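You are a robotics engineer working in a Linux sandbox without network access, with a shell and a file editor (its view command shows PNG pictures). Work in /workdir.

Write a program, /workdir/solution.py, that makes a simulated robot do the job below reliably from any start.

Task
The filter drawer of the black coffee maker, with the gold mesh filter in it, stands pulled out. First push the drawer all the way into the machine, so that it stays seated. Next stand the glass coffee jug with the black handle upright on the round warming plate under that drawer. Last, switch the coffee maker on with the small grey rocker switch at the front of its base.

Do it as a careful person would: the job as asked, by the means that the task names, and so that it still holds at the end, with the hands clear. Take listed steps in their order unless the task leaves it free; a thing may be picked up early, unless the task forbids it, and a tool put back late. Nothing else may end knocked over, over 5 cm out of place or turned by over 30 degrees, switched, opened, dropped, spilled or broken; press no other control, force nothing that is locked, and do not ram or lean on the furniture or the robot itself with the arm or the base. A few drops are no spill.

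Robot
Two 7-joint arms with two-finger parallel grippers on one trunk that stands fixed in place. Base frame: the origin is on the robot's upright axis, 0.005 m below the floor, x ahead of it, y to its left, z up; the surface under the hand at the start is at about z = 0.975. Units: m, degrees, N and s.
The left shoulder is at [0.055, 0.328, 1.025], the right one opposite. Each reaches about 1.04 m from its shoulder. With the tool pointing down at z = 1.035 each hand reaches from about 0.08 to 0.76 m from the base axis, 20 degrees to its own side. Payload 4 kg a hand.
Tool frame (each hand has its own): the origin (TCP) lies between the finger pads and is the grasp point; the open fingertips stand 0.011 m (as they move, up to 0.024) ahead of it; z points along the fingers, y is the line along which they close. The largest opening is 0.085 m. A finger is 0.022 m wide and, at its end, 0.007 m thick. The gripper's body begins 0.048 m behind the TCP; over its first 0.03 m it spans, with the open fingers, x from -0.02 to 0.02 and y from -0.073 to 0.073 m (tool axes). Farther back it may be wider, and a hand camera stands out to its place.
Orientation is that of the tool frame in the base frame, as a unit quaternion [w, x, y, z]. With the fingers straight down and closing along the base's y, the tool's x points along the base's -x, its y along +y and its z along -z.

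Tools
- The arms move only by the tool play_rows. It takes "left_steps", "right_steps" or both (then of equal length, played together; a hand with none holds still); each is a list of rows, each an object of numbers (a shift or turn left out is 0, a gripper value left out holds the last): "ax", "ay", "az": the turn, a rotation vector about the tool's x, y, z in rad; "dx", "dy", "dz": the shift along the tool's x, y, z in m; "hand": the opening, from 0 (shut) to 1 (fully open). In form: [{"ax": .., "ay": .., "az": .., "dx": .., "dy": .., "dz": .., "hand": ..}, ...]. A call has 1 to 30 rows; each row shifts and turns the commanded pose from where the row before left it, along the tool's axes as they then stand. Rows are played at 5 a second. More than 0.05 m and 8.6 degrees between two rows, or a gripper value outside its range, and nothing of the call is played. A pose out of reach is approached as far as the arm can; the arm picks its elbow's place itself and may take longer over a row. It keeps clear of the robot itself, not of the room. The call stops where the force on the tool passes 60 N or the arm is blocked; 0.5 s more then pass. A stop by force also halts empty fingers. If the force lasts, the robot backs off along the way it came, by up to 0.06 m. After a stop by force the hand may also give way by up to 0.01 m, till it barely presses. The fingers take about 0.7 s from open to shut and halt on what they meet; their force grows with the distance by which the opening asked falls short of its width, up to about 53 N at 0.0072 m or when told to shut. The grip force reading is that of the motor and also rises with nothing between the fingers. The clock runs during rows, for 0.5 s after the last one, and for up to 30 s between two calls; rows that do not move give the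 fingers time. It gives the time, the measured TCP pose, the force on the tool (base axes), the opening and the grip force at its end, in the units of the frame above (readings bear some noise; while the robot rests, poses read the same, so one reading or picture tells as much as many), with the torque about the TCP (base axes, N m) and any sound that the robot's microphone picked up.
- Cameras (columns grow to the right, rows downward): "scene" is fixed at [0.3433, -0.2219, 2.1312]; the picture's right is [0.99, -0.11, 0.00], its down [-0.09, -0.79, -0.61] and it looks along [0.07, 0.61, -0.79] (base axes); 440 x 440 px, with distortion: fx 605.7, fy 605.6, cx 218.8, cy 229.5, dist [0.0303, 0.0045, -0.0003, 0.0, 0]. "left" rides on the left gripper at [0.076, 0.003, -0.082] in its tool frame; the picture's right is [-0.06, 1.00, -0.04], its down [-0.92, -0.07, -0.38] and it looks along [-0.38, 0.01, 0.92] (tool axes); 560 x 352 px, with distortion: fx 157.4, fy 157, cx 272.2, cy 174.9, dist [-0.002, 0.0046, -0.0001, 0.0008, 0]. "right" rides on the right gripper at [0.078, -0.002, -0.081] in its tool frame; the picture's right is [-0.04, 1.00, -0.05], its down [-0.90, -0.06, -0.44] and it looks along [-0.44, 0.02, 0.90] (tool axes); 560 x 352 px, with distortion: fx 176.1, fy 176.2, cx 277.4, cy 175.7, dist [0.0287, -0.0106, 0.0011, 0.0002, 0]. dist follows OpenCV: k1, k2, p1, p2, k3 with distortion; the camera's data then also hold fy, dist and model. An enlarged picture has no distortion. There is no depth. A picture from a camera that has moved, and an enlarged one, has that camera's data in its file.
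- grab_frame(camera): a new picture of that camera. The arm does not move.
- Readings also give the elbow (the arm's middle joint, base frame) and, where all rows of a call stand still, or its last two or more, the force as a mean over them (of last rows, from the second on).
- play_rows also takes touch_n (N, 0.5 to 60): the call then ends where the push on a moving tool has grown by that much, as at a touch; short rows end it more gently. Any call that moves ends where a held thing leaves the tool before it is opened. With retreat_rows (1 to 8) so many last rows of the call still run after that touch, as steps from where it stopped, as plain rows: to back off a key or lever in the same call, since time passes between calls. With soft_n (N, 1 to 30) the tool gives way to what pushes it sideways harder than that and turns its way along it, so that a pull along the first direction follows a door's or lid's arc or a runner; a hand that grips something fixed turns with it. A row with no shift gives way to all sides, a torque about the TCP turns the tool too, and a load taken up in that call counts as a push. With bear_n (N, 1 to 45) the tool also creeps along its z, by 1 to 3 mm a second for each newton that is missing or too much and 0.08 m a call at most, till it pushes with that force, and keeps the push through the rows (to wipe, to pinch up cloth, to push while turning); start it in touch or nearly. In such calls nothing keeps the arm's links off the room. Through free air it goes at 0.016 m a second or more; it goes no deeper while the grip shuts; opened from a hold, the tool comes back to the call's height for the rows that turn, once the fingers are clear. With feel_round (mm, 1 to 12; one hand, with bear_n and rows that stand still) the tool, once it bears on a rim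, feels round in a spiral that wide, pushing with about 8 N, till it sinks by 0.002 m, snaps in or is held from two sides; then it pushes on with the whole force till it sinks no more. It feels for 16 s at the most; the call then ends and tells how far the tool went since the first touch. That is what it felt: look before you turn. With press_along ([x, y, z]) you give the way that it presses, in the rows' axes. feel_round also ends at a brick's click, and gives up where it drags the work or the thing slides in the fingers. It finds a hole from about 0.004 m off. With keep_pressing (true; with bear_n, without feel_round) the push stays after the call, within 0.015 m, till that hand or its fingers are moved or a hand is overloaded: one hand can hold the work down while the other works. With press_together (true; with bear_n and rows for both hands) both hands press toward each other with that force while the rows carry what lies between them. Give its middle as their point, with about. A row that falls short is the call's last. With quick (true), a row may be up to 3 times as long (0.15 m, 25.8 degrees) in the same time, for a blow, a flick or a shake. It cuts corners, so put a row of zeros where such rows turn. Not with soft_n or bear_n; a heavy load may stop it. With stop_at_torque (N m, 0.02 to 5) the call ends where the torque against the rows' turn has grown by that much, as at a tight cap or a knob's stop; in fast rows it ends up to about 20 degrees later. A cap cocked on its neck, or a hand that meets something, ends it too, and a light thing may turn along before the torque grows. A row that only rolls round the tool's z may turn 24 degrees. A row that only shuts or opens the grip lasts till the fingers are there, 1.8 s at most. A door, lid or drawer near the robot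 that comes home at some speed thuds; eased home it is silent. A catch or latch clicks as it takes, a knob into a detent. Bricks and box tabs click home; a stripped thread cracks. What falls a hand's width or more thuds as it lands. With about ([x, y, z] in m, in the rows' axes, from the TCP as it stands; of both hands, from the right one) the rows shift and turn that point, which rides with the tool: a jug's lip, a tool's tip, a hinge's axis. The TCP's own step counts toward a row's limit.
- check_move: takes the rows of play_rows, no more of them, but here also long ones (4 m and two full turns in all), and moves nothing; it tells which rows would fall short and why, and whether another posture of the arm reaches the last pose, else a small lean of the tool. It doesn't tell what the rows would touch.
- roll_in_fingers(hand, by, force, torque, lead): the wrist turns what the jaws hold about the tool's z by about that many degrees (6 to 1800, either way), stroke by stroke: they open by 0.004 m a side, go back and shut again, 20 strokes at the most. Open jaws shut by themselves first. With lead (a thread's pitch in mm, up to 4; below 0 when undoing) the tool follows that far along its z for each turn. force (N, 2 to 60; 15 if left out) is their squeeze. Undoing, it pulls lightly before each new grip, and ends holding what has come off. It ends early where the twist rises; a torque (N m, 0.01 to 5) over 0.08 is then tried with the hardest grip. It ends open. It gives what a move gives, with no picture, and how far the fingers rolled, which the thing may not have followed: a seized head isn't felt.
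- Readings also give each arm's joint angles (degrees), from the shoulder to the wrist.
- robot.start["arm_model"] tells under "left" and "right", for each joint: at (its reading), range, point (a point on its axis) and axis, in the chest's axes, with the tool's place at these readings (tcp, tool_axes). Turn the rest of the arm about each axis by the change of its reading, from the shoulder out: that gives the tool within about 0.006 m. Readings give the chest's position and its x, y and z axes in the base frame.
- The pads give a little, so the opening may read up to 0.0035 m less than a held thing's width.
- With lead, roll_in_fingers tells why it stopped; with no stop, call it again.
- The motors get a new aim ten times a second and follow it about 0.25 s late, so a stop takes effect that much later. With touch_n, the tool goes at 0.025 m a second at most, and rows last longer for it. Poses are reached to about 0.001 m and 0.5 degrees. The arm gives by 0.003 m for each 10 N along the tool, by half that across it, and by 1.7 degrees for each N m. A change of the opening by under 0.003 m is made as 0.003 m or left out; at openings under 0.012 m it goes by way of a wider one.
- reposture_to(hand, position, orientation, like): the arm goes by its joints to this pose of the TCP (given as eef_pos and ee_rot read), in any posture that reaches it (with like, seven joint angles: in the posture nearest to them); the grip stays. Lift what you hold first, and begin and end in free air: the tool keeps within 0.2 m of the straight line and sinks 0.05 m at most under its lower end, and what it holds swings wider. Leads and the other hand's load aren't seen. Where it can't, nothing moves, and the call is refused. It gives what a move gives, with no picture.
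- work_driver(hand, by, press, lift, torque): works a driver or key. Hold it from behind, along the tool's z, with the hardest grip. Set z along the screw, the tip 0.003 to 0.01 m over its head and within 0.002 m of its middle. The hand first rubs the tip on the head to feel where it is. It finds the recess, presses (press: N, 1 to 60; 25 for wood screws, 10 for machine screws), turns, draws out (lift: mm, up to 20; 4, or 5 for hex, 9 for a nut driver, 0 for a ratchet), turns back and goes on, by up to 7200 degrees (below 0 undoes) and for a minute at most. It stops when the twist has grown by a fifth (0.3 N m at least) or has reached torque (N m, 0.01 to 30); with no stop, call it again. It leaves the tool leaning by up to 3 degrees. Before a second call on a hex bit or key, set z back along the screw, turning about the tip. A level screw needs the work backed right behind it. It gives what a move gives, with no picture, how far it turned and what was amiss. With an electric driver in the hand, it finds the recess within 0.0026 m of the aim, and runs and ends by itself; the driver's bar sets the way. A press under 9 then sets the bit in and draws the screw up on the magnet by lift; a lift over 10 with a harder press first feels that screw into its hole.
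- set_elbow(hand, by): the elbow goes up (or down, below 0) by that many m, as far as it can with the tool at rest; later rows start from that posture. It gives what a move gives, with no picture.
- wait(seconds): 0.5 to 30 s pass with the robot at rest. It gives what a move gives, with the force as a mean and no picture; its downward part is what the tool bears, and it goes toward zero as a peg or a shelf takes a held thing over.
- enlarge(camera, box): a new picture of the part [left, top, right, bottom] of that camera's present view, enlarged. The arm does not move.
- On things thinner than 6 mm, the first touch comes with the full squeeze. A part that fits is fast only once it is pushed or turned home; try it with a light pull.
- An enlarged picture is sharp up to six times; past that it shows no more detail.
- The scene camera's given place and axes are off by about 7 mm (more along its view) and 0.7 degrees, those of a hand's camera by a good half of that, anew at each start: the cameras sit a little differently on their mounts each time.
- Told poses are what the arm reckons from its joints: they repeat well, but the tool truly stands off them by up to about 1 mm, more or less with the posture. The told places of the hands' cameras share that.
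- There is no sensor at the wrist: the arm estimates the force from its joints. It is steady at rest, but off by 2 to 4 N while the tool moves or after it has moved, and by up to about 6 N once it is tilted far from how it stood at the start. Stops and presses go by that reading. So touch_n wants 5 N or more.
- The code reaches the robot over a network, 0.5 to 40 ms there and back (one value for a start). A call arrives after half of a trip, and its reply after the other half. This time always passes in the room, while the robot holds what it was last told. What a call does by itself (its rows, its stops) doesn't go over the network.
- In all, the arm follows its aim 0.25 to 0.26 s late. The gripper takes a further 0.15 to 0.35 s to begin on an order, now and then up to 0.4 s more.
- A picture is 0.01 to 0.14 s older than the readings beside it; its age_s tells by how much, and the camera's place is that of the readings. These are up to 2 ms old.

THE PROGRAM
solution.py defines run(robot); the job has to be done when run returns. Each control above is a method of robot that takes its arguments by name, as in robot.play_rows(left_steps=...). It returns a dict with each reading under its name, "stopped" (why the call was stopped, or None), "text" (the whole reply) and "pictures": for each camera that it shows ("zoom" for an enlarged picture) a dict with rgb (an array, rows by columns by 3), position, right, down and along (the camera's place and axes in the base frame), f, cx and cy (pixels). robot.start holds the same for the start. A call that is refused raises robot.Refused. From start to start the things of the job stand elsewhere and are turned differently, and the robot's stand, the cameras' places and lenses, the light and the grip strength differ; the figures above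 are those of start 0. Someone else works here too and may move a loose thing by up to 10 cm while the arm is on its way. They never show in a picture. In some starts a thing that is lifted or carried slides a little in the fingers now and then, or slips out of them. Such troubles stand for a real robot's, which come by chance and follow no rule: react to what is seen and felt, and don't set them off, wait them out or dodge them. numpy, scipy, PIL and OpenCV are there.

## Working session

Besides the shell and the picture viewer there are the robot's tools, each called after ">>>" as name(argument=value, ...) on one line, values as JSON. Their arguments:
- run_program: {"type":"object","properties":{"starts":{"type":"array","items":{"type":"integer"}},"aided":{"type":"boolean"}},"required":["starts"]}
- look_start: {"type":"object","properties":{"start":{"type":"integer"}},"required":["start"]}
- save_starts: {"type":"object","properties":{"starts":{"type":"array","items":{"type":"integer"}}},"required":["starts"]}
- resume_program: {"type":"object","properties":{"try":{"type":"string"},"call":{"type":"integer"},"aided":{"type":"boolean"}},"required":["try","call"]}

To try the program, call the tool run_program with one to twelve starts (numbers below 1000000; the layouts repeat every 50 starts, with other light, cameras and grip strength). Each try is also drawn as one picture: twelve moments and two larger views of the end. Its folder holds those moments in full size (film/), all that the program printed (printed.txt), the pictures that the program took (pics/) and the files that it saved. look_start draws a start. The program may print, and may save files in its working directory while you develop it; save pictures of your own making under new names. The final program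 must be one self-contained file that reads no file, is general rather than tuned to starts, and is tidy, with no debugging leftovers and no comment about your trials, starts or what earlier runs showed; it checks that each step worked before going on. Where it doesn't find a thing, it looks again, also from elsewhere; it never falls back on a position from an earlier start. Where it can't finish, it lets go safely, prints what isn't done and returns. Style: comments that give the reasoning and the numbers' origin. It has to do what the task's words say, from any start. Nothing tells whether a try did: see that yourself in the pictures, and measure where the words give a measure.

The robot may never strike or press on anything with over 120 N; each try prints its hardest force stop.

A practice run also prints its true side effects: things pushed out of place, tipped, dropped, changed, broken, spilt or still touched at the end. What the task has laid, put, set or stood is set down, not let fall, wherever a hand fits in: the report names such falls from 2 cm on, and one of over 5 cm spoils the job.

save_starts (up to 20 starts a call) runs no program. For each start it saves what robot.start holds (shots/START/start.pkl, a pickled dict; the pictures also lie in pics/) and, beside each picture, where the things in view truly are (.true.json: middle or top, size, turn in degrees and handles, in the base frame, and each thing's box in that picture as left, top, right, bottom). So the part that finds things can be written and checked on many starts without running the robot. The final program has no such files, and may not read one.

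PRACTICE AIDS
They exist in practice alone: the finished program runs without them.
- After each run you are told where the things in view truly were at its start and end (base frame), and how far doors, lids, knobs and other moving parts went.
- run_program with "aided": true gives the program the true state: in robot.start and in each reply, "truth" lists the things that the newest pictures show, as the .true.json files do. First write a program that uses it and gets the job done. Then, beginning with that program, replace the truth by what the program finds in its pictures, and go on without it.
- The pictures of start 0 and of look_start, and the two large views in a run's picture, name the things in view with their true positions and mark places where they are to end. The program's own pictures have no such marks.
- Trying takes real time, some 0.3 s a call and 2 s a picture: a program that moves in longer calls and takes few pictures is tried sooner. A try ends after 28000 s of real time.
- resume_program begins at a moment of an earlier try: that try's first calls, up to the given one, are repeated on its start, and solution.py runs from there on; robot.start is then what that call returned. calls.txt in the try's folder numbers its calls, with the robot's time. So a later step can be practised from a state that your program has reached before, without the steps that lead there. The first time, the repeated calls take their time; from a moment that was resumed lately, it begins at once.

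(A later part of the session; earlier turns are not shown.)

```bash
cd /workdir && cat src/p2_arm.py
```

```text
class Arm:
    """One arm: its readings, its moves and a model of its joints."""

    def __init__(self, robot, side):
        self.robot, self.side, self.reply = robot, side, robot.start
        model, chest = robot.start['arm_model'][side], np.array(robot.start['chest position'])
        self.rest, self.limits = np.radians(model['at']), np.radians(model['range']).T
        self.points, self.axes = np.array(model['point']) + chest, unit(np.array(model['axis']))
        self.tcp, self.tool_axes = np.array(model['tcp']) + chest, np.array(model['tool_axes']).T
        self.camera = place(inverse(self.pose), robot.start['pictures'][side]['position'])
        self.refused = np.zeros((0, 7))  # postures that the robot would not swing into

    def read(self, name):
        return np.array(self.reply[f'{self.side}_{name}'], float)

    @property
    def pose(self):
        return pose_of(self.read('eef_pos'), Rotation.from_quat(np.roll(self.read('ee_rot'), -1)))

    @property
    def joints(self):
        return np.radians(self.read('joint angles'))

    @property
    def opening(self):
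        return float(self.read('gripper_width'))

    def rows(self, poses, metres, degrees):
        """Rows, none longer than that, that lead from here through the poses."""
        track = [self.pose]
        for goal in poses:
            start = track[-1]
            change = difference(goal, start)
            count = int(np.ceil(extent(change, metres, degrees) - 1e-6))
            track += [changed(start, change * (i + 1) / count) for i in range(count)]
        rows = []
        for start, goal in zip(track, track[1:]):
            step = compose(inverse(start), goal)
            values = np.r_[step[:3], rotation(step).as_rotvec()].tolist()
            rows.append(dict(zip(('dx', 'dy', 'dz', 'ax', 'ay', 'az'), values)))
        return rows

    def play(self, rows, **options):
        """Play the rows, 30 to a call; False if something stopped them."""
        for first in range(0, len(rows), 30):
            steps = {f'{self.side}_steps': rows[first:first + 30]}
            self.reply = self.robot.play_rows(**steps, **options)
            if self.reply['stopped']:
                return False
        return True

    def move(self, *poses, speed=0.15, **options):
        """Go through the poses; a row lasts 0.2 s and may turn by 8.6 degrees."""
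        return self.play(self.rows(poses, 0.2 * speed, 7.5), **options)

    def reposture(self, pose, joints):
        try:
            self.reply = self.robot.reposture_to(
                hand=self.side, position=pose[:3].tolist(), like=np.degrees(joints).tolist(),
                orientation=np.roll(rotation(pose).as_quat(), 1).tolist())
            if not self.reply['stopped']:
                return True
        except self.robot.Refused:
            pass
        self.refused = np.r_[self.refused, [joints]]
        return False

    def nudge(self, shift, **options):
        return self.move(shifted(self.pose, shift), **options)

    def grip(self, opening):
        """Drive the fingers to that opening; the still rows cover their lag."""
        if abs(opening - self.opening) > 0.002:
            self.play([{'hand': opening / FULL_OPENING}] * 3)

    def reaches(self, poses):
        """Ask the robot itself, which also knows where its own body is."""
        rows = self.rows(poses, 0.3, 60.0)[:30]
        return not rows or 'fall short' not in self.robot.check_move(
            **{f'{self.side}_steps': rows})['text']

    def forward(self, joints):
        """For each row of joint angles: the TCP, the tool's axes, the joints' points and axes."""
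        turn, shift = np.tile(np.eye(3), (len(joints), 1, 1)), np.zeros((len(joints), 3))
        points, axes = [], []
        for point, axis, angles in zip(self.points, self.axes, (joints - self.rest).T):
            points.append(turn @ point + shift)
            axes.append(turn @ axis)
            turn = turn @ Rotation.from_rotvec(np.outer(angles, axis)).as_matrix()
            shift = points[-1] - turn @ point
        return turn @ self.tcp + shift, turn @ self.tool_axes, np.stack(points, 1), np.stack(axes, 1)

    def strayed(self, joints):
        """Whether the elbow is 2 cm or more from where those joint angles would put it."""
        elbows = self.forward(np.array([joints, self.joints]))[2][:, 3]
        return np.linalg.norm(elbows[1] - elbows[0]) > 0.02

    def follow(self, joints, poses, limited=True):
        """Follow a small step as the robot does, with the least motion of the joints.

        Gives the new joint angles, and whether each pose was reached.
        """
        wanted, limits = rotation(poses).as_matrix(), self.limits if limited else (-9.0, 9.0)
        for _ in range(4):
            tcp, turn, points, axes = self.forward(joints)
            error = np.c_[poses[:, :3] - tcp, 0.5 * np.cross(turn, wanted, axis=1).sum(2)]
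            effect = np.concatenate([np.cross(axes, tcp[:, None] - points), axes], 2)
            for _ in range(2):  # the second time without the joints that are at a stop
                square = effect.transpose(0, 2, 1) @ effect + 2e-4 * np.eye(6)
                change = (effect @ np.linalg.solve(square, error[..., None]))[..., 0]
                moved = np.clip(joints + np.clip(change, -0.4, 0.4), *limits)
                effect[moved == joints] = 0.0
            joints = moved
        return joints, np.linalg.norm(error * (1, 1, 1, 0.2, 0.2, 0.2), axis=1) < 0.002

    def solve(self, joints, poses):
        """Postures for these poses near the given ones, and whether each is a real one."""
        _, turn, _, axes = self.forward(joints)
        twist = (rotation(poses) * Rotation.from_matrix(turn).inv()).as_rotvec()
        joints = joints + np.outer((twist * axes[:, 6]).sum(1), np.eye(7)[6])  # the last joint first
        for _ in range(5):
            joints, reached = self.follow(joints, poses, limited=False)
        joints = np.radians(wrap(np.degrees(joints)))
        inside = (joints > self.limits[0] + 0.05) & (joints < self.limits[1] - 0.05)
        return joints, reached & inside.all(1)

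    def balls(self, joints, riders):
        """For each row of joint angles: the balls that ride on the tool, then the links.

        The robot picks the elbow's place itself, so the links swell by up to 4 cm toward it.
        """
        tcp, turn, points, _ = self.forward(joints)
        shoulder, elbow, wrist = points[:, 1], points[:, 3], points[:, 5]
        centres = np.concatenate([riders[:, :3] @ turn.transpose(0, 2, 1) + tcp[:, None],
                                  np.linspace(wrist, elbow, 6, axis=1),
                                  np.linspace(elbow, shoulder, 6, axis=1)[:, 1:4]], 1)
        radii = np.r_[riders[:, 3], 0.075, 0.065, 0.07, 0.075, 0.085, 0.11, 0.09, 0.08, 0.07]
        return np.dstack([centres, np.broadcast_to(radii, centres.shape[:2])])


class Routes:
    """Ways for the hand, played through on the model leg by leg.

    A way is a namespace of the choices that make it up, its poses, its cost and
    the joint angles at its end. Ways that leave the arm's reach or come too
    near to anything drop out.
    """
    LEAST_GAP = 0.003  # about what sight and the arm may be off together
    EASY_GAP = 0.025   # anything nearer than this makes a way cost more
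    # Postures to search from: the forearm ahead, the upper arm leaning to either side or not.
    SEEDS = [np.radians((turn, lean, turn, 85, -lean * turn / 90, 90, 0))
             for turn, leans in ((-90, (12, 24, 36)), (90, (12, 24, 36)), (0, (20,)))
             for lean in np.r_[leans, np.negative(leans)]]

    def __init__(self, arm, idle_arm, scene):
        self.arm, self.scene = arm, scene
        self.idle = idle_arm.balls(idle_arm.joints[None], hand_balls(FULL_OPENING)[1])[0]
        self.ways = [SimpleNamespace(poses=[arm.pose], joints=arm.joints, cost=0.0,
                                     swing=None, arrival=(None, None))]

    def keep(self, count):
        self.ways = sorted(self.ways, key=lambda way: way.cost)[:count]
        return self

    def branch(self, name, options, cost=lambda option: 0.0):
        """New routes in which every way is split into one for each option."""
        routes = copy.copy(self)
        routes.ways = [SimpleNamespace(**{**vars(way), name: option, 'cost': way.cost + cost(option)})
                       for way in self.ways for option in options]
        return routes

    def gaps(self, balls, with_jug):
        scene = self.scene
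        local = np.concatenate([place(inverse(scene.machine), balls[..., :3]), balls[..., 3:]], -1)
        others = np.r_[self.idle, scene.jug_obstacle()] if with_jug else self.idle
        return np.concatenate([box_gaps(local, scene.obstacles()), ball_gaps(balls, others)], -1)

    def gauge(self, balls_now, with_jug):
        """A measure of the least gap round each set of balls. What is near now may stay as near."""
        allowance = np.maximum(0.0, 2 * self.LEAST_GAP - self.gaps(balls_now, with_jug))
        return lambda balls: (self.gaps(balls, with_jug) + allowance).min((1, 2))

    def arm_gauge(self, opening, with_tips=True, with_jug=True):
        hand, hand_now = (np.concatenate(hand_balls(width)[0 if with_tips else 1:])
                          for width in (opening, self.arm.opening))
        gauge = self.gauge(self.arm.balls(self.arm.joints[None], hand_now), with_jug)
        return lambda joints: gauge(self.arm.balls(joints, hand))

    def add_leg(self, goals, joints, steps, advance):
        """Step all ways to their goals. advance(which ways, how far along) gives their gaps."""
        gap, effort = np.full(len(goals), self.EASY_GAP), np.zeros(len(goals))
        for step in range(1, int(steps.max()) + 1):
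            going = np.flatnonzero((steps >= step) & (gap >= self.LEAST_GAP))
            if len(going):
                gap[going] = np.minimum(gap[going], advance(going, step / steps[going, None]))
                # Near a joint's stop or with the wrist straight the arm is hard to foresee.
                at_stop = np.abs(joints[going, None] - self.arm.limits).min((1, 2)) < 0.05
                effort[going] += 1 + 10 * (at_stop | (np.abs(joints[going, 5]) < 0.35))
        costs = 0.03 * effort + 2.0 * (1.0 - gap / self.EASY_GAP) ** 2
        for way, goal, end, cost in zip(self.ways, goals, joints, costs):
            way.poses, way.joints, way.cost = way.poses + [goal], end, way.cost + cost
        self.ways = list(itertools.compress(self.ways, gap >= self.LEAST_GAP))
        return self

    def extend(self, goal, opening, touching=False, carrying=False):
        """Add a straight leg to the pose goal(way).

        While touching, the fingertips may meet things; while carrying, the jug
        rides along as way.grasp holds it.
        """
        if not self.ways:
            return self
        goals = np.array([goal(way) for way in self.ways])
        start = np.array([way.poses[-1] for way in self.ways])
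        joints = np.array([way.joints for way in self.ways])
        change = difference(goals, start)
        arm_gap = self.arm_gauge(opening, not (touching or carrying), not carrying)
        if carrying:
            jug, jug_gap = jug_balls(self.scene.scale), self.gauge(self.scene.jug_obstacle(), False)
            load = np.array([place(way.grasp.jug, jug[:, :3]) for way in self.ways])

        def advance(going, part):
            poses = changed(start[going], part * change[going])
            joints[going], reached = self.arm.follow(joints[going], poses)
            bent = np.abs(joints[going, 5]) > 0.12  # a straight wrist may whirl round
            gap = np.where(reached & bent, arm_gap(joints[going]), 0.0)
            if carrying:
                centres = load[going] @ rotation(poses).inv().as_matrix() + poses[:, None, :3]
                gap = np.minimum(gap, jug_gap(with_radii(centres, jug[:, 3])))
            return gap

        return self.add_leg(goals, joints, np.ceil(extent(change, 0.025, 8.0) - 1e-6), advance)

    def swing(self, goal, opening, imagined=False):
        """Add a leg to goal(way) that goes by the joints, into any posture there.

        An imagined one only tells which postures there are.
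        """
        routes = self.branch('seed', self.SEEDS)
        if routes.ways:
            ends, real = self.arm.solve(np.array([way.seed for way in routes.ways]),
                                        np.array([goal(way) for way in routes.ways]))
            real &= (cdist(ends, self.arm.refused) > 0.4).all(1)
            routes.ways, ends = list(itertools.compress(routes.ways, real)), ends[real]
        if not routes.ways:
            return routes
        start = ends if imagined else np.array([way.joints for way in routes.ways])
        for way, end in zip(routes.ways, ends):
            way.swing = len(way.poses), end
            way.cost += 0.0 if imagined else end[1] ** 2  # an upright upper arm has the most room
        arm_gap, change = self.arm_gauge(opening), ends - start
        return routes.add_leg([goal(way) for way in routes.ways], ends,
                              np.ceil(np.abs(change).max(1) / np.radians(12)),
                              lambda going, part: arm_gap(start[going] + part * change[going]))

    def approach(self, goal, opening):
        """Lead from here to goal(way): straight, over the top, or by way of a place above
        the counter that has room to swing the elbow and to wind the wrist afresh.
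        """
        scene, here = self.scene, self.arm.pose
        level = scene.point(0, 0, JUG_HEIGHT)[2] + 0.08

        # The hand rises and sinks not at all, plumb, or slanting along its fingers.
        rises = ((0.0, 0.0), (level, 0.0), (level, 1.0))
        routes = self.branch('rise', rises).extend(lambda way: raised(here, *way.rise), opening)
        for x, y in ((-0.3, -0.06), (-0.42, -0.17)):
            hub = np.r_[scene.point(x, y, 0)[:2], level]
            leads = copy.copy(self).keep(1).branch('rise', rises)
            leads.extend(lambda way: raised(here, *way.rise), opening)
            leads = leads.branch('hub', [tool_pose(hub, here[3] + turn, pitch)
                                         for turn in (-40, 0, 40) for pitch in (90, 70)])
            for lead in leads.extend(lambda way: way.hub, opening).keep(1).ways:
                swung = self.branch('poses', [lead.poses], lambda poses: lead.cost + 0.5)
                swung = swung.branch('joints', [lead.joints])
                swung = swung.swing(lambda way: tool_pose(hub, goal(way)[3], 90), opening)
                routes.ways += swung.branch('rise', rises[1:]).ways
        routes.extend(lambda way: raised(goal(way), *way.rise), opening).extend(goal, opening)
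        for way in routes.ways:
            way.arrival = len(way.poses), way.joints
        return routes

    def best(self):
        """The cheapest way whose beginning the robot agrees to, or None."""
        for way in self.keep(25).ways:
            if self.arm.reaches(way.poses[1:way.swing[0] if way.swing else None]):
                return way
        return None
```

```bash
cd /workdir && cat src/p4_job.py
```

```text
class Mishap(Exception):
    """A try at moving the jug went wrong in a way that can be made good."""


def grasp_at(position, yaw, pitch, thickness, cost):
    """A way to hold the jug: the hand's pose in the jug's frame, and the reverse."""
    hand = tool_pose(position, yaw, pitch)
    return SimpleNamespace(hand=hand, jug=inverse(hand), thickness=thickness, cost=cost)


def placing_grasps(scale):
    """On the handle's bend, which can't pivot between the pads as a straight bar can.

    Steeper than 58 degrees the hand would not pass under the drawer's handle.
    """
    return [grasp_at(scale * np.array((0.105, 0.0, 0.125)), 180, pitch,
                     2 * HANDLE_RADIUS * scale, 0.02 * (45 - pitch))
            for pitch in (45, 39, 30, 20)]


def turning_grasps(scale):
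    """From above: on the handle's top bar or, where the hand has no room there, on the rim."""
    bar = [grasp_at(scale * np.array((0.084, 0.0, 0.14)), yaw, pitch,
                    2 * HANDLE_RADIUS * scale, 0.02 * (90 - pitch))
           for yaw in (0, 180) for pitch in (90, 70)]
    rim = [grasp_at(point, 30 * i + side, pitch, 0.007 * scale, 3.0 + 0.05 * (90 - pitch))
           for i, point in enumerate(scale * ring(0.057, JUG_HEIGHT + 0.002, 12)) if i
           for side in (-90, 90) for pitch in (90, 65)]
    return bar + rim + placing_grasps(scale)


def squeezes(scale):
    """Ways to span the base's front edge, one fingertip on the base and one on the rocker."""
    found, spot = [], scale * np.array(ROCKER_SPOT)
    for yaw, pitch, roll in itertools.product((-15, 0, 15, 30), (41, 47, 53), range(-135, 136, 18)):
        turn = Rotation.from_euler('ZYZ', (yaw, 90 + pitch, roll), degrees=True)
        across, closing, _ = turn.as_matrix().T
        closing = closing * np.sign(closing[2])         # from the lower finger to the upper
        leading = 0.011 * across * np.sign(across[0])   # the corner that meets the rocker
        hanging = -0.011 * across * np.sign(across[2])  # the corner that meets the base
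        opening = (scale * BASE[1][2] - (spot - leading + hanging)[2]) / closing[2]
        upper_tip = spot - leading + opening * closing
        if -0.086 < (upper_tip + hanging)[0] / scale < -0.073 and closing[0] > 0.6:
            found.append(SimpleNamespace(pose=pose_of(upper_tip, turn), closing=closing,
                                         opening=opening, cost=2 * closing[1] ** 2))
    return found


class Job:
    STEPS = ('shut the filter drawer', 'stand the jug on the warming plate',
             'switch the coffee maker on')
    OPENING = 0.05  # leaves 18 mm on each side of the handle
    LIFT = 0.012    # how high the jug's foot is carried over what it crosses
    HEADINGS = (175, 185, 195, 210)  # of the jug's handle on the plate; 180 is straight out

    def __init__(self, robot):
        self.arm, self.idle_arm = Arm(robot, 'left'), Arm(robot, 'right')
        self.scene = Scene()
        self.done = 0
        self.hold = None  # the hand's pose in the frame of the jug that it holds
        self.trail = []   # the poses that the held jug has been carried through

    # ---- getting about and looking

    def routes(self):
        return Routes(self.arm, self.idle_arm, self.scene)

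    def travel(self, *poses, **options):
        if not self.arm.move(*poses, **options):
            raise Mishap(self.arm.reply['stopped'])

    def go(self, plan):
        """Go along the way that plan() gives, to the end of its approach; None if there is none.

        Where the arm does not take the posture that was foreseen, the plan is made anew.
        """
        for _ in range(6):
            way, first = plan(), 1
            if way is None:
                break
            if way.swing:
                index, joints = way.swing
                self.travel(*way.poses[1:index])
                first = index + 1
                if not (self.arm.reposture(way.poses[index], joints)
                        and self.arm.reaches(way.poses[first:])):
                    continue
            index, joints = way.arrival
            self.travel(*way.poses[first:index])
            if index is None or not self.arm.strayed(joints):
                return way
        return None

    def view(self, target, distance, yaw, dip):
        """Bring the camera as near to that view of the target as there is room for."""
        def viewpoint(way):
            far, aside, steeper = way.change
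            heading = self.scene.yaw + yaw + aside
            eye = backed(tool_pose(target, heading, dip + steeper), distance + far)[:3]
            # 17 degrees above the tool's axis is the middle of what the fingers leave in view.
            pose = tool_pose(eye, heading, dip + steeper + 17)
            return np.r_[place(pose, -self.arm.camera), pose[3:]]

        changes = list(itertools.product((0.0, 0.05), (0, -15, 15, -30, 30), (0, -12, 12, -24)))
        def plan():
            routes = self.routes().branch('change', changes, lambda c: np.abs(c) @ (20, 0.04, 0.08))
            return routes.approach(viewpoint, self.arm.opening).best()

        if self.go(plan):
            self.arm.grip(FULL_OPENING)

    def press(self, direction, depth, force):
        """Push on by millimetres till the push has grown by that force, or to that depth."""
        before = self.arm.read('contact_force')
        for _ in range(round(depth / 0.001)):
            going = self.arm.nudge(0.001 * np.asarray(direction))
            if not going or (before - self.arm.read('contact_force')) @ direction > force:
                return True
        return False

    def bear_down(self, free, force):
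        """Lower or raise the hand till it bears down with that force; `free` was read in free air."""
        for _ in range(20):
            missing = force - (self.arm.read('contact_force') - free)[2]
            # At its stiffest the arm gives by 0.15 mm for each newton.
            if abs(missing) < 3 or not self.arm.nudge((0, 0, -np.clip(2.5e-4 * missing, -0.003, 0.003))):
                break

    def survey(self, inward):
        """Look ahead, or turned by so many degrees toward the robot's middle, from above the counter."""
        side = 1 if self.arm.side == 'left' else -1
        # The hand turns about its wrist, which so stays off a side wall that isn't known yet.
        goal = backed(tool_pose((0.11, 0.3 * side, 1.47), -inward * side, 42), -0.31)

        def plan():
            # Straight up first: the fingers may begin beside the jug or in its mouth.
            routes = self.routes().extend(lambda way: raised(way.poses[0], 1.22), FULL_OPENING)
            swung = routes.swing(lambda way: goal, FULL_OPENING)
            routes.extend(lambda way: goal, FULL_OPENING).ways += swung.ways
            return routes.best()

        self.go(plan)
        return self.scene.find_machine(self.arm)

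    def find_machine(self):
        for inward in (0, 0, 30, 30):
            if self.survey(inward):
                break
            self.arm, self.idle_arm = self.idle_arm, self.arm
        else:
            raise GiveUp('the coffee maker was not found')
        plate = self.scene.machine[:3]
        if np.linalg.norm(self.idle_arm.points[1] - plate) < np.linalg.norm(self.arm.points[1] - plate):
            self.arm, self.idle_arm = self.idle_arm, self.arm
            self.survey(0)

    def inspect_drawer(self):
        self.view(self.scene.point(-0.1, -0.02, 0.15), 0.4, 25, 28)
        self.scene.see_machine(self.arm)

    def find_jug(self):
        scene = self.scene
        guess = None if scene.jug is None else scene.jug[:3]
        scene.jug = None
        if not scene.find_jug(self.arm):
            for x, yaw, dip in ((-0.28, 10, 68), (-0.12, 20, 45), (-0.38, 30, 70), (-0.25, 45, 55)):
                self.view(scene.point(x, -0.02, 0.08), 0.32, yaw, dip)
                if scene.find_jug(self.arm):
                    break
            else:
                raise GiveUp('the jug was not found standing upright')

    # ---- the drawer

    def pushing_pose(self, way, opening):
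        """The shut fingertips on the drawer's handle when it is that far open."""
        scene = self.scene
        # A little to the right, toward the middle of the machine's footprint.
        spot = scene.point(*np.mean(PULL, 0) - (opening, 0.012, -0.002))
        corner = 0.007 * abs(np.tan(np.radians(way.yaw)))
        return backed(tool_pose(spot, scene.yaw + way.yaw, way.pitch),
                      tip_reach(0.0) + 0.0055 * scene.scale + corner)

    def plan_pushing(self):
        opening = self.scene.drawer
        routes = self.routes().branch('yaw', (0, 10, 20, 30), lambda yaw: 0.03 * yaw)
        routes = routes.branch('pitch', (45, 38, 30, 20), lambda pitch: 0.06 * (45 - pitch))
        routes = routes.approach(lambda way: self.pushing_pose(way, opening + 0.04), 0.0)
        self.scene.drawer = 0.0
        routes.extend(lambda way: self.pushing_pose(way, 0.0), 0.0, touching=True)
        self.scene.drawer = opening
        return routes.best()

    def push_drawer(self, way):
        arm, inward = self.arm, self.scene.inward
        self.travel(self.pushing_pose(way, self.scene.drawer + 0.012), touch_n=10)
        free, seat = arm.read('contact_force'), self.pushing_pose(way, 0.0)
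        for _ in range(60):
            push = (free - arm.read('contact_force')) @ inward
            if (seat - arm.pose)[:3] @ inward < 0.004 or push > 40:
                break
            self.bear_down(free, np.clip(1.5 * push, 0, 35))
            arm.nudge(0.003 * inward)
        self.press(inward, 0.012, 5.0)
        arm.move(backed(arm.pose, 0.04), speed=0.05)

    def shut_drawer(self):
        self.inspect_drawer()
        for _ in range(3):
            self.arm.grip(0.0)
            way = self.go(self.plan_pushing)
            if way is None:
                raise GiveUp('the hand has no way to the drawer')
            self.push_drawer(way)
            self.inspect_drawer()
            if self.scene.drawer < 0.004:
                return
        raise GiveUp('the drawer does not stay shut')

    # ---- the jug

    def routes_to_jug(self, grasps):
        """Ways to take the jug with one of those grasps and to lift it."""
        def taking(way):
            return compose(way.jug, way.grasp.hand)

        routes = self.routes().branch('jug', [self.scene.jug])
        routes = routes.branch('grasp', grasps, lambda grasp: grasp.cost)
        routes = routes.approach(lambda way: backed(taking(way), 0.06), self.OPENING)
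        routes.extend(taking, self.OPENING, touching=True).keep(100)
        return self.carried(routes, lambda way: shifted(way.jug, (0, 0, self.LIFT)))

    def carried(self, routes, jug):
        return routes.extend(lambda way: compose(jug(way), way.grasp.hand), self.OPENING, carrying=True)

    def placing_stations(self, way):
        """The jug's poses on its way in: before the base, raised there, and over the plate."""
        scene = self.scene
        x, _, z = scene.local(way.jug[:3])
        x = max(x, -0.18)  # the belly stays 2 cm before the base till it is raised
        return [np.r_[scene.point(*spot) + (0, 0, self.LIFT), scene.yaw + way.heading, 0, 0]
                for spot in ((x, 0, z), (x, 0, PLATE_Z), (0, 0, PLATE_Z))]

    def onto_plate(self, routes):
        routes = routes.branch('heading', self.HEADINGS, lambda angle: 0.02 * abs(angle - 195))
        for i in range(3):
            self.carried(routes, lambda way: self.placing_stations(way)[i])
        return routes

    def plan_placing(self):
        return self.onto_plate(self.routes_to_jug(placing_grasps(self.scene.scale))).best()

    def staging_poses(self):
        """Poses on the counter from which the jug could be put in, and what that would cost.

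        They are found backward: by taking the jug off the plate in thought.
        """
        scene = self.scene

        def jug_at(way, x, y, z, lift=self.LIFT):
            return np.r_[scene.point(x, y, z) + (0, 0, lift), scene.yaw + way.heading, 0, 0]

        routes = self.routes().branch('heading', self.HEADINGS)
        routes = routes.branch('grasp', placing_grasps(scene.scale), lambda grasp: grasp.cost)
        routes = routes.swing(lambda way: compose(jug_at(way, 0, 0, PLATE_Z), way.grasp.hand),
                              self.OPENING, imagined=True)
        self.carried(routes, lambda way: jug_at(way, -0.18, 0, PLATE_Z)).keep(20)
        routes = routes.branch('spot', list(itertools.product((-0.18, -0.22, -0.27, -0.33), (-0.05, -0.02, 0.01))))
        routes = self.carried(routes.branch('heading', self.HEADINGS), lambda way: jug_at(way, *way.spot, 0))
        routes.extend(lambda way: backed(way.poses[-1], 0.07), self.OPENING, carrying=True)
        costs = {}
        for way in routes.keep(None).ways:
            costs.setdefault(tuple(jug_at(way, *way.spot, 0, 0)), way.cost)
        return costs

    def turning_stations(self, way):
        spot = np.add(way.spot, (0, 0, self.LIFT))
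        return [np.r_[spot, way.jug[3] + part * way.spin, 0, 0] for part in (0.0, 0.5, 1.0)]

    def plan_turning(self):
        """Stand the jug before the machine with its handle to the front, or nearer to that."""
        stagings = self.staging_poses()
        routes = self.routes_to_jug(turning_grasps(self.scene.scale)).branch('spin', [0.0])
        routes = routes.branch('spot', {jug[:3] for jug in stagings})
        self.carried(routes, lambda way: self.turning_stations(way)[0])
        turned = []
        for way, (jug, cost) in itertools.product(routes.ways, stagings.items()):
            if jug[:3] == way.spot:
                short = wrap(jug[3] - way.jug[3])
                for whole, rest in itertools.product((short, short - np.copysign(360, short)), (0, 50, 110)):
                    spin = whole - np.copysign(rest, whole)
                    if spin * whole >= 0 and extent(np.r_[way.spot - way.jug[:3], spin], 0.02, 15) > 1:
                        total = way.cost + 2 * cost + 8 * (rest > 0) + 0.05 * rest
                        turned.append(SimpleNamespace(**{**vars(way), 'spin': spin, 'cost': total}))
        turned.sort(key=lambda way: way.cost)
        for first in range(0, len(turned), 1500):
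            routes.ways = turned[first:first + 1500]
            for i in (1, 2):
                self.carried(routes, lambda way: self.turning_stations(way)[i])
            way = routes.extend(lambda way: backed(way.poses[-1], 0.05), self.OPENING, carrying=True).best()
            if way is not None:
                return way
        return None

    def take_jug(self, way):
        scene, arm = self.scene, self.arm
        if not scene.see_jug(arm):
            raise Mishap('the jug has been moved')
        self.trail = [scene.jug]
        self.travel(compose(scene.jug, way.grasp.hand), touch_n=10)
        arm.grip(0.0)
        if abs(arm.opening - way.grasp.thickness) > 0.004:
            raise Mishap('the fingers missed the jug')
        self.hold = way.grasp.hand
        self.carry(shifted(scene.jug, (0, 0, self.LIFT)))
        self.check_hold()

    def carry(self, jug, **options):
        self.travel(compose(jug, self.hold), speed=0.08, **options)
        self.trail.append(jug)

    def check_hold(self):
        self.scene.jug = compose(self.arm.pose, inverse(self.hold))
        if self.scene.see_held_jug(self.arm):
            self.hold = compose(inverse(self.scene.jug), self.arm.pose)

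    def set_down(self):
        if self.arm.nudge((0, 0, 0.005 - self.LIFT), speed=0.01, touch_n=7):
            self.press((0, 0, -1), 0.012, 3.5)
        self.scene.jug = compose(self.arm.pose, inverse(self.hold))

    def release(self):
        self.arm.grip(self.OPENING)
        self.hold, self.trail = None, []
        self.arm.move(backed(self.arm.pose, 0.06), speed=0.08)

    def place_jug(self, way):
        self.take_jug(way)
        before, raised, over = self.placing_stations(way)
        self.carry(before)
        self.carry(raised)
        self.check_hold()
        self.carry(raised)
        self.carry(over, touch_n=8)

    def turn_jug(self, way):
        self.take_jug(way)
        for station in self.turning_stations(way):
            self.carry(station)
        self.check_hold()
        self.carry(station)

    def let_go(self):
        """End a hold safely: the jug goes back the way it came and is set down."""
        if self.hold is not None and self.arm.opening > 0.003:
            self.arm.move(*(compose(jug, self.hold) for jug in self.trail[:0:-1]), speed=0.08)
            self.set_down()
        if self.trail:
            self.release()

    def jug_on_plate(self):
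        x, y, z = self.scene.local(self.scene.jug[:3])
        return np.hypot(x, y) < 0.012 and z > PLATE_Z / 2

    def stand_jug(self):
        for _ in range(6):
            self.find_jug()
            if self.jug_on_plate():
                return
            try:
                self.arm.grip(self.OPENING)
                way = self.go(self.plan_placing)
                if way is not None:
                    self.place_jug(way)
                else:
                    way = self.go(self.plan_turning)
                    if way is None:
                        raise GiveUp('the hand has no way to take the jug')
                    self.turn_jug(way)
                self.set_down()
                self.release()
            except Mishap as mishap:
                print(f'Trying again: {mishap}')
                self.let_go()
        raise GiveUp('the jug could not be brought onto the plate')

    # ---- the switch

    def inspect_switch(self):
        self.view(self.scene.point(-0.09, -0.01, 0.04), 0.25, 20, 38)
        self.scene.see_switch(self.arm)

    def squeezing_pose(self, way, wider, height=0.0):
        """The upper fingertip that high over its foothold, the lower one that far off the rocker."""
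        squeeze = way.squeeze
        opening = squeeze.opening + wider
        pose = shifted(squeeze.pose, (0, 0, height) - squeeze.closing * opening / 2)
        return compose(self.scene.machine, backed(pose, tip_reach(opening)))

    def plan_switching(self):
        routes = self.routes().branch('squeeze', squeezes(self.scene.scale), lambda option: option.cost)
        routes = routes.approach(lambda way: backed(self.squeezing_pose(way, 0.008, 0.005), 0.04), 0.045)
        return routes.extend(lambda way: self.squeezing_pose(way, 0.008), 0.04, touching=True).best()

    def switch_on(self):
        scene, arm = self.scene, self.arm
        self.inspect_switch()
        for _ in range(3):
            arm.grip(0.045)
            way = self.go(self.plan_switching)
            if way is None:
                raise GiveUp('the hand has no way to the switch')
            arm.grip(way.squeeze.opening + 0.008)
            scene.see_switch(arm)
            for _ in range(2):
                self.travel(self.squeezing_pose(way, 0.008, 0.005), touch_n=10)
            free = arm.read('contact_force')
            for wider in (0.004, 0.0, -0.004, -0.008):
                self.bear_down(free, 28)
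                arm.grip(way.squeeze.opening + wider)
                arm.nudge(0.002 * rotation(scene.machine).apply(way.squeeze.closing))
            self.bear_down(free, 0)
            arm.move(backed(arm.pose, 0.05))
            self.inspect_switch()
            if scene.rocker > 8:
                return
        raise GiveUp('the rocker does not go over')


def run(robot):
    job = Job(robot)
    try:
        job.find_machine()
        for step in (job.shut_drawer, job.stand_jug, job.switch_on):
            step()
            job.done += 1
    except (GiveUp, Mishap, robot.Refused) as reason:
        job.let_go()
        print(f'Not done: {"; ".join(job.STEPS[job.done:])} ({reason}).')
```

```bash
cd /workdir && cat dev/aided_scene.py dev/fake.py dev/fs.sh dev/fk.sh dev/mk_aided.sh dev/why.py dev/lv.py dev/tr.py
```

```text
import pickle, time
np.set_printoptions(precision=3, suppress=True, linewidth=200)
LOG = []
def true_state(T):
    dr = T['filter drawer']; c = T['coffee carafe']
    a = -np.array(dr['axis']); a /= np.linalg.norm(a)
    k = dr['shut_open'][1] / 0.133
    if 'warming plate' in T:
        k = (dr['handles'][0][2] - T['warming plate']['top'][2]) / 0.235
    o = np.array(dr['handles'][0]) + a * (dr['now'] + 0.108 * k); o[2] -= 0.278 * k
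    h = c['yaw'] - 90; d = np.array([np.cos(np.radians(h)), np.sin(np.radians(h)), 0])
    jug = np.r_[(np.array(c['centre']) - 0.0235 * k * d)[:2], c['foot_top_z'][0], h, 0, 0]
    sw = T.get('coffee maker switch', {'now': -12})['now']
    return np.r_[o, np.degrees(np.arctan2(a[1], a[0])), 0, 0], k, dr['now'] / k, jug, sw

class Scene:
    def __init__(s): s.machine = np.zeros(6); s.jug = None; s.T = {}; s.rocker = -12
    @property
    def yaw(s): return s.machine[3]
    @property
    def inward(s): return rotation(s.machine).apply((1, 0, 0))
    def point(s, *p): return place(s.machine, s.scale * np.array(p, float))
    def local(s, p): return place(inverse(s.machine), p) / s.scale
    def obstacles(s):
        if not s.machine.any(): return np.array(UNSEEN)
        out = np.array(((s.drawer, 0, 0), (0, 0, 0)))
        boxes = [BASE, COLUMN, TANK, HEAD, DRAWER_FRONT - out, PULL - out, *KITCHEN]
        return s.scale * np.array(boxes + [JUG_ZONE] * (s.jug is None))
    def jug_obstacle(s):
        if s.jug is None: return np.zeros((0, 4))
        b = jug_balls(s.scale); return np.c_[place(s.jug, b[:, :3]), b[:, 3]]
    def shot(s, arm, name, pts=None):
        c0 = arm.robot.start['pictures'][arm.side]
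        if not hasattr(arm.robot, 'enlarge'): s.T = arm.robot.truth(); return
        p0 = pose_of(arm.robot.start[arm.side + '_eef_pos'], Rotation.from_quat(np.roll(arm.robot.start[arm.side + '_ee_rot'], -1)))
        box = [0, 0, 560, 352]
        if pts is not None:
            d = (place(p0, place(inverse(arm.pose), pts)) - c0['position']) @ np.array([c0['right'], c0['down'], c0['along']]).T
            uv = np.clip(c0['f'] * d[:, :2] / np.maximum(d[:, 2:], 0.01) + (c0['cx'], c0['cy']), 0, (560, 352))
            sz = np.array((560, 352)); sc = np.clip((np.ptp(uv, axis=0) / sz).max() * 1.1, 1 / 6, 1)
            lo = np.clip((uv.min(0) + uv.max(0)) / 2 - sc * sz / 2, 0, sz - sc * sz)
            box = [int(v) for v in np.r_[lo, lo + sc * sz]]
        r = arm.robot.enlarge(camera=arm.side, box=box)
        if not s.T: s.T = {t['name']: t for t in arm.robot.start['truth']}
        seen = {t['name']: t for t in r['truth']}; s.T.update(seen)
        LOG.append(dict(name=name, side=arm.side, pic=r['pictures']['zoom'], pose=arm.pose, opening=arm.opening, T=dict(s.T), seen=list(seen), box=box))
    def corners(s, box, pad=0.012): return s.point(*[c for c in itertools.product(*(np.array(box) + ((-pad,), (pad,))).T)])
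    def set_machine(s): s.machine, s.scale, s.drawer, _, s.rocker = true_state(s.T)
    def pads(s, arm):
        w = arm.opening; t = tip_reach(w)
        s.shot(arm, 'pads', place(arm.pose, list(itertools.product((-0.015, 0.015), (-w / 2 - 0.015, w / 2 + 0.015), (t - 0.04, t + 0.006)))))
    def find_machine(s, arm):
        s.shot(arm, 'survey'); s.set_machine(); s.see_machine(arm); return True
    def see_machine(s, arm):
        s.shot(arm, 'base', s.corners(((-0.1, -0.158, 0), (0.08, 0.078, 0.043))))
        s.shot(arm, 'drawer', s.corners(((-0.115 - s.drawer, -0.08, 0.233), (-0.08, 0.078, 0.34))))
        s.pads(arm); s.set_machine()
    def jugshot(s, arm, name):
        b = s.jug_obstacle(); s.shot(arm, name, np.r_[b[:, :3], place(s.jug, ring(0.07, 0.0, 8)), place(s.jug, ring(0.075, 0.15, 8))])
    def find_jug(s, arm):
        if not getattr(s, 'viewed', False): s.shot(arm, 'jug_any'); s.viewed = True; j = true_state(s.T)[3]
        else: s.shot(arm, 'jug_search'); s.viewed = False; j = true_state(s.T)[3]
        if s.viewed and s.local(j[:3])[2] < 0.02 and not getattr(s, 'known', False): return False
        s.known = True; s.viewed = False
        s.jug = j; s.jugshot(arm, 'jug_zoom'); return True
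    def see_jug(s, arm):
        s.jugshot(arm, 'jug_near'); j = true_state(s.T)[3]
        ok = extent(difference(j, s.jug), 0.01, 8) < 1; s.jug = j
        if not ok: s.known = False
        return ok
    def see_held_jug(s, arm):
        s.jugshot(arm, 'jug_held'); s.pads(arm); c = s.T['coffee carafe']
        if LOG: print('w %.1f %.0fN tilt' % (1e3 * arm.opening, arm.read('grip_force')), c['tilt'], 'z %.0f' % (1e3 * (c['foot_top_z'][0] - s.machine[2])), end='; ')
        return False
    def see_switch(s, arm):
        s.shot(arm, 'sw_full')
        s.shot(arm, 'sw_base', s.corners(((-0.1, -0.158, 0), (0.0, 0.078, 0.043))))
        s.shot(arm, 'switch', s.corners(((-0.1, -0.06, 0), (-0.09, 0.02, 0.043)), 0.005)); s.set_machine()

_press = Job.press
def press(self, direction, depth, force):
    before = self.arm.read('contact_force'); F = []
    for _ in range(round(depth / 0.001)):
        going = self.arm.nudge(0.001 * np.asarray(direction)); F.append((before - self.arm.read('contact_force')) @ direction)
        if not going or F[-1] > force: break
    if hasattr(self.arm.robot, 'enlarge'): print('press', len(F), np.round(F[-7 if direction[2] > 0.1 else -3:], 1))
    return F[-1] > force
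Job.press = press
_best = Routes.best
def best(self):
    self.keep(25); w = _best(self)
    if w is None: print('no way', len(self.ways), end='; '); return w
    i = [x is w for x in self.ways].index(True)
    d = {k: v for k, v in vars(w).items() if k in ('change', 'yaw', 'pitch', 'heading', 'spot')}
    if hasattr(w, 'grasp'): d['g'] = (round(w.grasp.thickness * 1000), round(w.grasp.hand[3]), round(wrap(w.grasp.hand[5] - 90).item()))
    if hasattr(w, 'squeeze'): d['g'] = (np.round(w.squeeze.pose[3:]), w.squeeze.closing.round(2), round(w.squeeze.opening * 1e3))
    if hasattr(w, 'spin'): d['spin'] = round(float(w.spin))
    if 'spot' in d: d['spot'] = self.scene.local(d['spot'])[:2]; d['to'] = round(float((w.jug[3] + w.spin - self.scene.yaw) % 360))
    if i or w.cost > 2 or 'g' in d: print('way', i, '%.1f' % w.cost, 'swing' if w.swing else '', *d.values())
    return w
Routes.best = best
GAPS = []; TR = []
_play = Arm.play
def play(self, rows, **o):
    q0, pose0 = self.joints, self.pose
    r = _play(self, rows, **o); sc = JOB[0].scene
    if not r: print('STOP', self.reply['stopped'][:90])
    if sc.machine.any() and LOG:
        TR.append(dict(pose=self.pose, q=self.joints, q0=q0, pose0=pose0, F=self.read('contact_force'), M=self.read('wrist_torque'), w=self.opening, rows=rows, heard=self.reply.get('heard'), clock=self.reply['clock'], T={t['name']: t for t in self.reply['truth'] if 'coffee' in t['name'] or 'drawer' in t['name']}))
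        b = self.balls(self.joints[None], np.zeros((0, 4)))[0]; b[:, :3] = place(inverse(sc.machine), b[:, :3])
        GAPS.append(box_gaps(b, sc.scale * np.array(KITCHEN)).min() + 0.015)
    return r
Arm.play = play
JOB = []
_init = Job.__init__
def init(self, robot): _init(self, robot); JOB[:] = [self]
Job.__init__ = init
_run = run
def run(robot):
    try: _run(robot)
    finally:
        if GAPS: print('least link gap %.3f' % min(GAPS))
        if LOG: pickle.dump(dict(start=robot.start, log=LOG, tr=TR), open('log.pkl', 'wb'))
"""Offline kinematic stand-in for the robot, to test the planner."""
import sys,pickle,time,io,contextlib,numpy as np
sys.path.insert(0,'/workdir/dev')
from tab import truth
src=''.join(open('/workdir/'+f).read() for f in ('src/p0_head.py','src/p1_geom.py','src/p2_arm.py','src/p4_job.py','dev/aided_scene.py'))
import types; S=types.ModuleType('S'); exec(compile(src,'S','exec'),S.__dict__)
class Fake:
    class Refused(Exception): pass
    def __init__(s,n,jug=None):
        s.start=pickle.load(open(f'/workdir/shots/{n}/start.pkl','rb')); s.now=dict(s.start); s.T=truth(n)
        s.arms={k:S.Arm(s,k) for k in('left','right')}
        s.m,s.k,_,s.jug,_=S.true_state(s.T); s.hold=None
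        if jug is not None: s.jug=np.r_[S.place(s.m,s.k*np.r_[jug[:2],0]),s.m[3]+jug[2],0,0]
    def truth(s):
        h=np.radians(s.jug[3]); c=s.T['coffee carafe']
        c.update(centre=s.jug[:3]+0.0235*s.k*np.array([np.cos(h),np.sin(h),0]),yaw=s.jug[3]+90,foot_top_z=[s.jug[2],0]); return s.T
    def reposture_to(s,hand,position,orientation,like):
        a=s.arms[hand]; a.reply=s.now; s.gap(a,np.linspace(a.joints,np.radians(like),20))
        s.now=dict(s.now); s.now.update({hand+'_eef_pos':position,hand+'_ee_rot':orientation,hand+'_joint angles':like}); return s.now
    def gap(s,a,q):
        b=a.balls(q,S.hand_balls(a.opening)[1]); b[...,:3]=S.place(S.inverse(s.m),b[...,:3]); g=S.box_gaps(b,s.k*np.array(S.KITCHEN))
        if g.min()<s.least[0]: s.least=(round(g.min(),3),[int(x) for x in np.unravel_index(g.argmin(),g.shape)[1:]])
    least=(1,0)
    def check_move(s,**k): return {'text':''}
    def play_rows(s,left_steps=None,right_steps=None,**o):
        side='left' if left_steps else 'right'; a=s.arms[side]; a.reply=s.now; p=a.pose; q=a.joints[None]; w=a.opening
        for r in left_steps or right_steps:
            g=lambda *k:[r.get(x,0) for x in k]
            assert np.linalg.norm(g('dx','dy','dz'))<=0.05 and np.degrees(np.linalg.norm(g('ax','ay','az')))<8.6
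            p=S.compose(p,S.pose_of(g('dx','dy','dz'),S.Rotation.from_rotvec(g('ax','ay','az'))))
            q,ok=a.follow(q,p[None])
            if not ok[0]: q,ok=a.follow(q,p[None])
            if not ok[0]: print('SHORT',p,np.degrees(q).round())
            s.gap(a,q)
            tip=S.place(S.inverse(s.m),S.place(p,(0,0,0.024)))/s.k
            dr=s.T['filter drawer']
            if abs(tip[2]-0.28)<0.014 and abs(tip[1])<0.02 and tip[0]>-0.118:
                dr['handles']=[np.array(dr['handles'][0])-np.array(dr['axis'])*dr['now']]; dr['now']=0
            if tip[2]<0.04 and tip[0]>-0.112: s.T['coffee maker switch']={'now':12}
            if s.hold is not None: s.jug=S.compose(p,s.hold)
            if 'hand' in r:
                w=r['hand']*0.085; s.hold=None
                l=S.place(S.inverse(s.jug),p[:3])/s.k
                if w==0 and np.hypot(*l[:2])<0.11 and 0.1<l[2]<0.16:
                    s.hold=S.compose(S.inverse(p),s.jug); w=s.k*(0.007 if np.hypot(*l[:2])<0.07 else 0.014)
                elif w>0: s.jug[2]=s.m[2]+(0.043*s.k if s.jug[2]>s.m[2]+0.02 else 0)
        s.now=dict(s.now); s.now.update({side+'_eef_pos':p[:3],side+'_ee_rot':np.roll(S.rotation(p).as_quat(),1),side+'_joint angles':np.degrees(q[0]),side+'_gripper_width':w,'stopped':None})
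        return s.now
def one(a):
    n,jug=a; o=io.StringIO(); t=time.time()
    with contextlib.redirect_stdout(o): f=Fake(n,jug); j=S.compose(S.inverse(f.m),f.jug); S.run(f)
    return f'== {n} jug {j[:2]/f.k} {j[3]:.0f}  {time.time()-t:.0f}s {f.least[0]} {f.least[1]} '+o.getvalue().replace('no way 0;','-').replace('\n',' | ')+'\n'
def case(n):
    n=int(n)
    if n<40: return n,None
    r=np.random.default_rng(n)
    while True:
        j=np.array([r.uniform(-0.39,-0.17),r.uniform(-0.08,0.048),r.uniform(-180,180)]); h=j[:2]+0.115*np.array([np.cos(np.radians(j[2])),np.sin(np.radians(j[2]))])
        if h[1]<0.12 and h[0]<-0.094 and h[1]>-0.18: return n%40,j
if __name__=='__main__':
    from multiprocessing import Pool
    with Pool(2) as P:
        for r in P.imap(one,[case(n) for n in sys.argv[1:]]): print(r,end='',flush=True)
#!/bin/bash
cd /workdir; OMP_NUM_THREADS=1 timeout 560 python3 dev/fake.py "$@" > /tmp/f.txt
python3 - "$@" <<'P'
import re,sys,collections
L=open('/tmp/f.txt').read().splitlines(); F=collections.defaultdict(list); T=collections.Counter(); rim=0
for n,l in zip(sys.argv[1:],L):
    m=re.search(r'Not done.*\((.*)\)\.',l)
    if m: F[m[1]].append(n)
    t=re.findall(r'\] \((\d+), ',l); T[len(t)]+=1; rim+=any(int(x)<9 for x in t)
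print(len(L),'turns',sorted(T.items()),'rim',rim,'max s',max(int(re.search(r'(\d+)s ',l)[1]) for l in L),'SHORT',sum('SHORT' in l for l in L))
for k,v in F.items(): print(k,len(v),*v)
P
#!/bin/bash
cd /workdir; OMP_NUM_THREADS=1 timeout 400 python3 dev/fake.py "$@" > /tmp/f.txt;  sed 's/way 0 //g; s/Not done:[^(]*/ND/' /tmp/f.txt | cut -c1-230
#!/bin/bash
cd /workdir; cat src/p0_head.py src/p1_geom.py src/p2_arm.py src/p4_job.py dev/aided_scene.py "$@" > solution.py
import sys,collections; sys.path.insert(0,'/workdir/dev')
import fake; from fake import *
OB=['BASE','COLUMN','TANK','HEAD','DRAWER','PULL','wall','counter','cabinet','cabhandle','mat','potlid','ornam','rack']
REST=['body']*3+['wrist']*3+['camera']*2+['module']*2+['plug']*2+['knuckle']*6+['wristj']+['fore']*4+['elbow']+['upper']*3
C=collections.Counter(); last={}
def gauge(self,balls_now,with_jug):
    allowance=np.maximum(0.0,2*self.LEAST_GAP-self.gaps(balls_now,with_jug))
    def f(balls):
        g=self.gaps(balls,with_jug)+allowance; n=g.shape[1]; nb=len(self.scene.obstacles())
        names=REST if n==len(REST) else ['tip']*12+REST if n==len(REST)+12 else ['jug']*n
        for r,ok in zip(g,last['ok'] if len(last.get('ok',()))==len(g) else [True]*len(g)):
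            if ok and r.min()<self.LEAST_GAP:
                i,j=np.unravel_index(r.argmin(),r.shape); C[len(self.ways[0].poses) if self.ways else 0,names[i],OB[j] if j<len(OB) else 'zone' if j<nb else 'idle' if j<nb+len(self.idle) else 'JUG']+=1
        return g.min((1,2))
    return f
S.Routes.gauge=gauge
_f=S.Arm.follow
def follow(self,j,p,limited=True):
    q,ok=_f(self,j,p,limited); last['ok']=ok if limited else ()
    if limited:
        for x in q[~ok]: C['reach',tuple(int(i)+1 for i in np.flatnonzero(np.abs(x-self.limits).min(0)<0.01))]+=1
    return q,ok
S.Arm.follow=follow
name=sys.argv[1]; _p=getattr(S.Job,name)
def p(self,*a):
    C.clear(); w=_p(self,*a)
    if w is None:
        j=S.compose(S.inverse(self.scene.machine),self.scene.jug) if self.scene.jug is not None else np.zeros(6)
        last['msg']=(j[:2]/self.scene.scale,round(j[3]),'k %.2f'%self.scene.scale,self.scene.machine[:4],np.degrees(self.arm.joints).round(),C.most_common(9))
    return w
setattr(S.Job,name,p)
for n in sys.argv[2:]:
    last.pop('msg',0); one(fake.case(n)); print(n,*last.get('msg',()))
import sys,pickle,cv2,numpy as np
sys.path.insert(0,'/workdir/dev')
from lg import show,bright,upright
def load(run): return pickle.load(open(f'/workdir/runs/{run}/log.pkl','rb'))
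if __name__=='__main__':
    L=load(sys.argv[1])['log']; cols=int(sys.argv[2]); sc=float(sys.argv[3])
    idx=[int(i) for i in sys.argv[4:]] or range(len(L))
    print([(i,l['name']) for i,l in enumerate(L)])
    show([upright(bright(L[i]['pic'],sc),L[i]['pic'],f"{i} {L[i]['name']}") for i in idx],cols)
import sys; sys.path.insert(0,'/workdir/dev')
from fake import S,np
from lv import load
D=load(sys.argv[1]); m,k,*_=S.true_state(D['log'][3]['T']); R=S.rotation(m).inv()
for i,t in list(enumerate(D['tr']))[int(sys.argv[2]):int(sys.argv[3]) if len(sys.argv)>3 else None]:
    c=S.place(S.inverse(m),S.place(t['pose'],(-0.011,0,S.tip_reach(t['w']))))/k*1000
    T=t['T']; sw=T.get('coffee maker switch',{})
    print(i,len(t['rows']),c.round(1),'p%.0f w%.1f'%(t['pose'][5]-90,t['w']*1e3),R.apply(-t['F']).round(1),R.apply(-t['M']).round(2)[1],T.get('filter drawer',{}).get('now'),sw.get('now'),(S.place(S.inverse(m),sw['pivot'])/k*1000).round() if sw else '',t['heard'] or '')
```

```bash
cd /workdir && time timeout 560 dev/fs.sh $(seq 0 39)
```

```text
40 turns [(0, 1), (1, 30), (2, 4), (3, 2), (6, 3)] rim 11 max s 20 SHORT 0
the jug could not be brought onto the plate 3 1 20 36
the hand has no way to the switch 3 10 12 37
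real	3m24.337s
user	6m26.338s
sys	0m10.942s
```

```bash
cd /workdir && sed 's/way 0 //g; s/Not done:[^(]*/ND/' /tmp/f.txt | cut -c1-330 | grep -E "^== (1|20|36|10|12|37|0|2|3) "; grep -oE "[0-9]+s -?[0-9.]+ \[[0-9, ]+\]" /tmp/f.txt | awk '{print NR-1, $2,$3,$4}' | sort -k2 -n | head -12
```

```text
== 0 jug [-0.327  0.045] -27  10s -0.192 [15, 1] - 3.7 swing [-0.33  0.01] (14, 0, 90) -123 210 | 2.1  195 (14, 180, 39) | 2.0 swing (array([ 101.,  -36., -173.]), array([0.79, 0.16, 0.59]), 27) | 2.6 swing (0.0, 0, 0) | 
== 1 jug [-0.248 -0.072] -169  20s 0.024 [15, 5] - 4.5 swing [-0.18  0.01] (12, 0, 90) 19 210 | - 3.5  [-0.18 -0.02] (12, 0, 90) 0 210 | - 3.0  [-0.18  0.01] (12, 0, 90) 0 210 | - 3.5  [-0.18 -0.02] (12, 0, 90) 0 210 | - 3.0  [-0.18  0.01] (12, 0, 90) 0 210 | - 3.5  [-0.18 -0.02] (12, 0, 90) 0 210 | ND(the jug could not be broug
== 2 jug [-0.373 -0.022] 10  10s -0.193 [15, 1] - 2.2  [-0.33 -0.02] (14, 0, 90) -175 195 | 3.3 swing 195 (14, 180, 39) | 2.1 swing (array([ 101.,  -36., -173.]), array([0.79, 0.16, 0.59]), 27) | 7.0  (0.0, -15, -24) | 
== 3 jug [-0.327  0.002] 165  12s -0.195 [15, 1] - 4.4 swing [-0.27 -0.02] (13, 0, 70) 45 210 | - 1.7  [-0.22  0.01] (13, 0, 90) 0 210 | 6.8 swing 195 (13, 180, 39) | 2.1 swing (array([ 101.,  -36., -173.]), array([0.79, 0.16, 0.59]), 25) | - 
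== 10 jug [-0.167  0.022] -104  8s 0.008 [14, 5] - 7.4 swing [-0.22 -0.02] (6, 210, 90) -46 210 | 6.6  195 (12, 180, 45) | - ND(the hand has no way to the switch). | 
== 12 jug [-0.351  0.012] -65  10s 0.009 [23, 0] - - 9.7  [-0.27 -0.02] (12, 180, 90) -85 210 | - 1.9  [-0.18  0.01] (12, 180, 90) 0 210 | 5.3  195 (12, 180, 45) | - ND(the hand has no way to the switch). | 
== 20 jug [-0.222 -0.062] 116  20s 0.01 [18, 0] - 6.1 swing [-0.18 -0.05] (13, 0, 90) 79 195 | - 1.8  [-0.18  0.01] (13, 0, 90) 15 210 | - 1.8  [-0.22  0.01] (13, 0, 90) 0 210 | - 1.7  [-0.18  0.01] (13, 0, 90) 0 210 | - 1.8  [-0.22  0.01] (13, 0, 90) 0 210 | - 1.7  [-0.18  0.01] (13, 0, 90) 0 210 | ND(the jug could not be broug
== 36 jug [-0.353 -0.028] -56  19s 0.03 [10, 2] - 3.1  [-0.27 -0.02] (13, 0, 90) -94 210 | - 1.6  [-0.18  0.01] (13, 0, 90) 0 210 | - 1.6  [-0.22  0.01] (13, 0, 90) 0 210 | - 1.6  [-0.18  0.01] (13, 0, 90) 0 210 | - 1.6  [-0.22  0.01] (13, 0, 90) 0 210 | - 1.6  [-0.18  0.01] (13, 0, 90) 0 210 | ND(the jug could not be brought on
== 37 jug [-0.349  0.013] -106  2s -0.002 [18, 0] 3.1 swing | 2.7  (0.0, 15, -24) | - 3.9  [-0.33  0.01] (14, 180, 70) -44 210 | 1.4  195 (14, 180, 39) | - ND(the hand has no way to the switch). | 
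5 -0.225 [23, 0]
29 -0.221 [23, 0]
19 -0.208 [15, 1]
14 -0.197 [15, 1]
16 -0.197 [15, 1]
17 -0.197 [15, 1]
24 -0.197 [15, 1]
32 -0.197 [15, 1]
33 -0.197 [15, 1]
34 -0.197 [12, 1]
35 -0.197 [15, 1]
7 -0.197 [15, 1]
```

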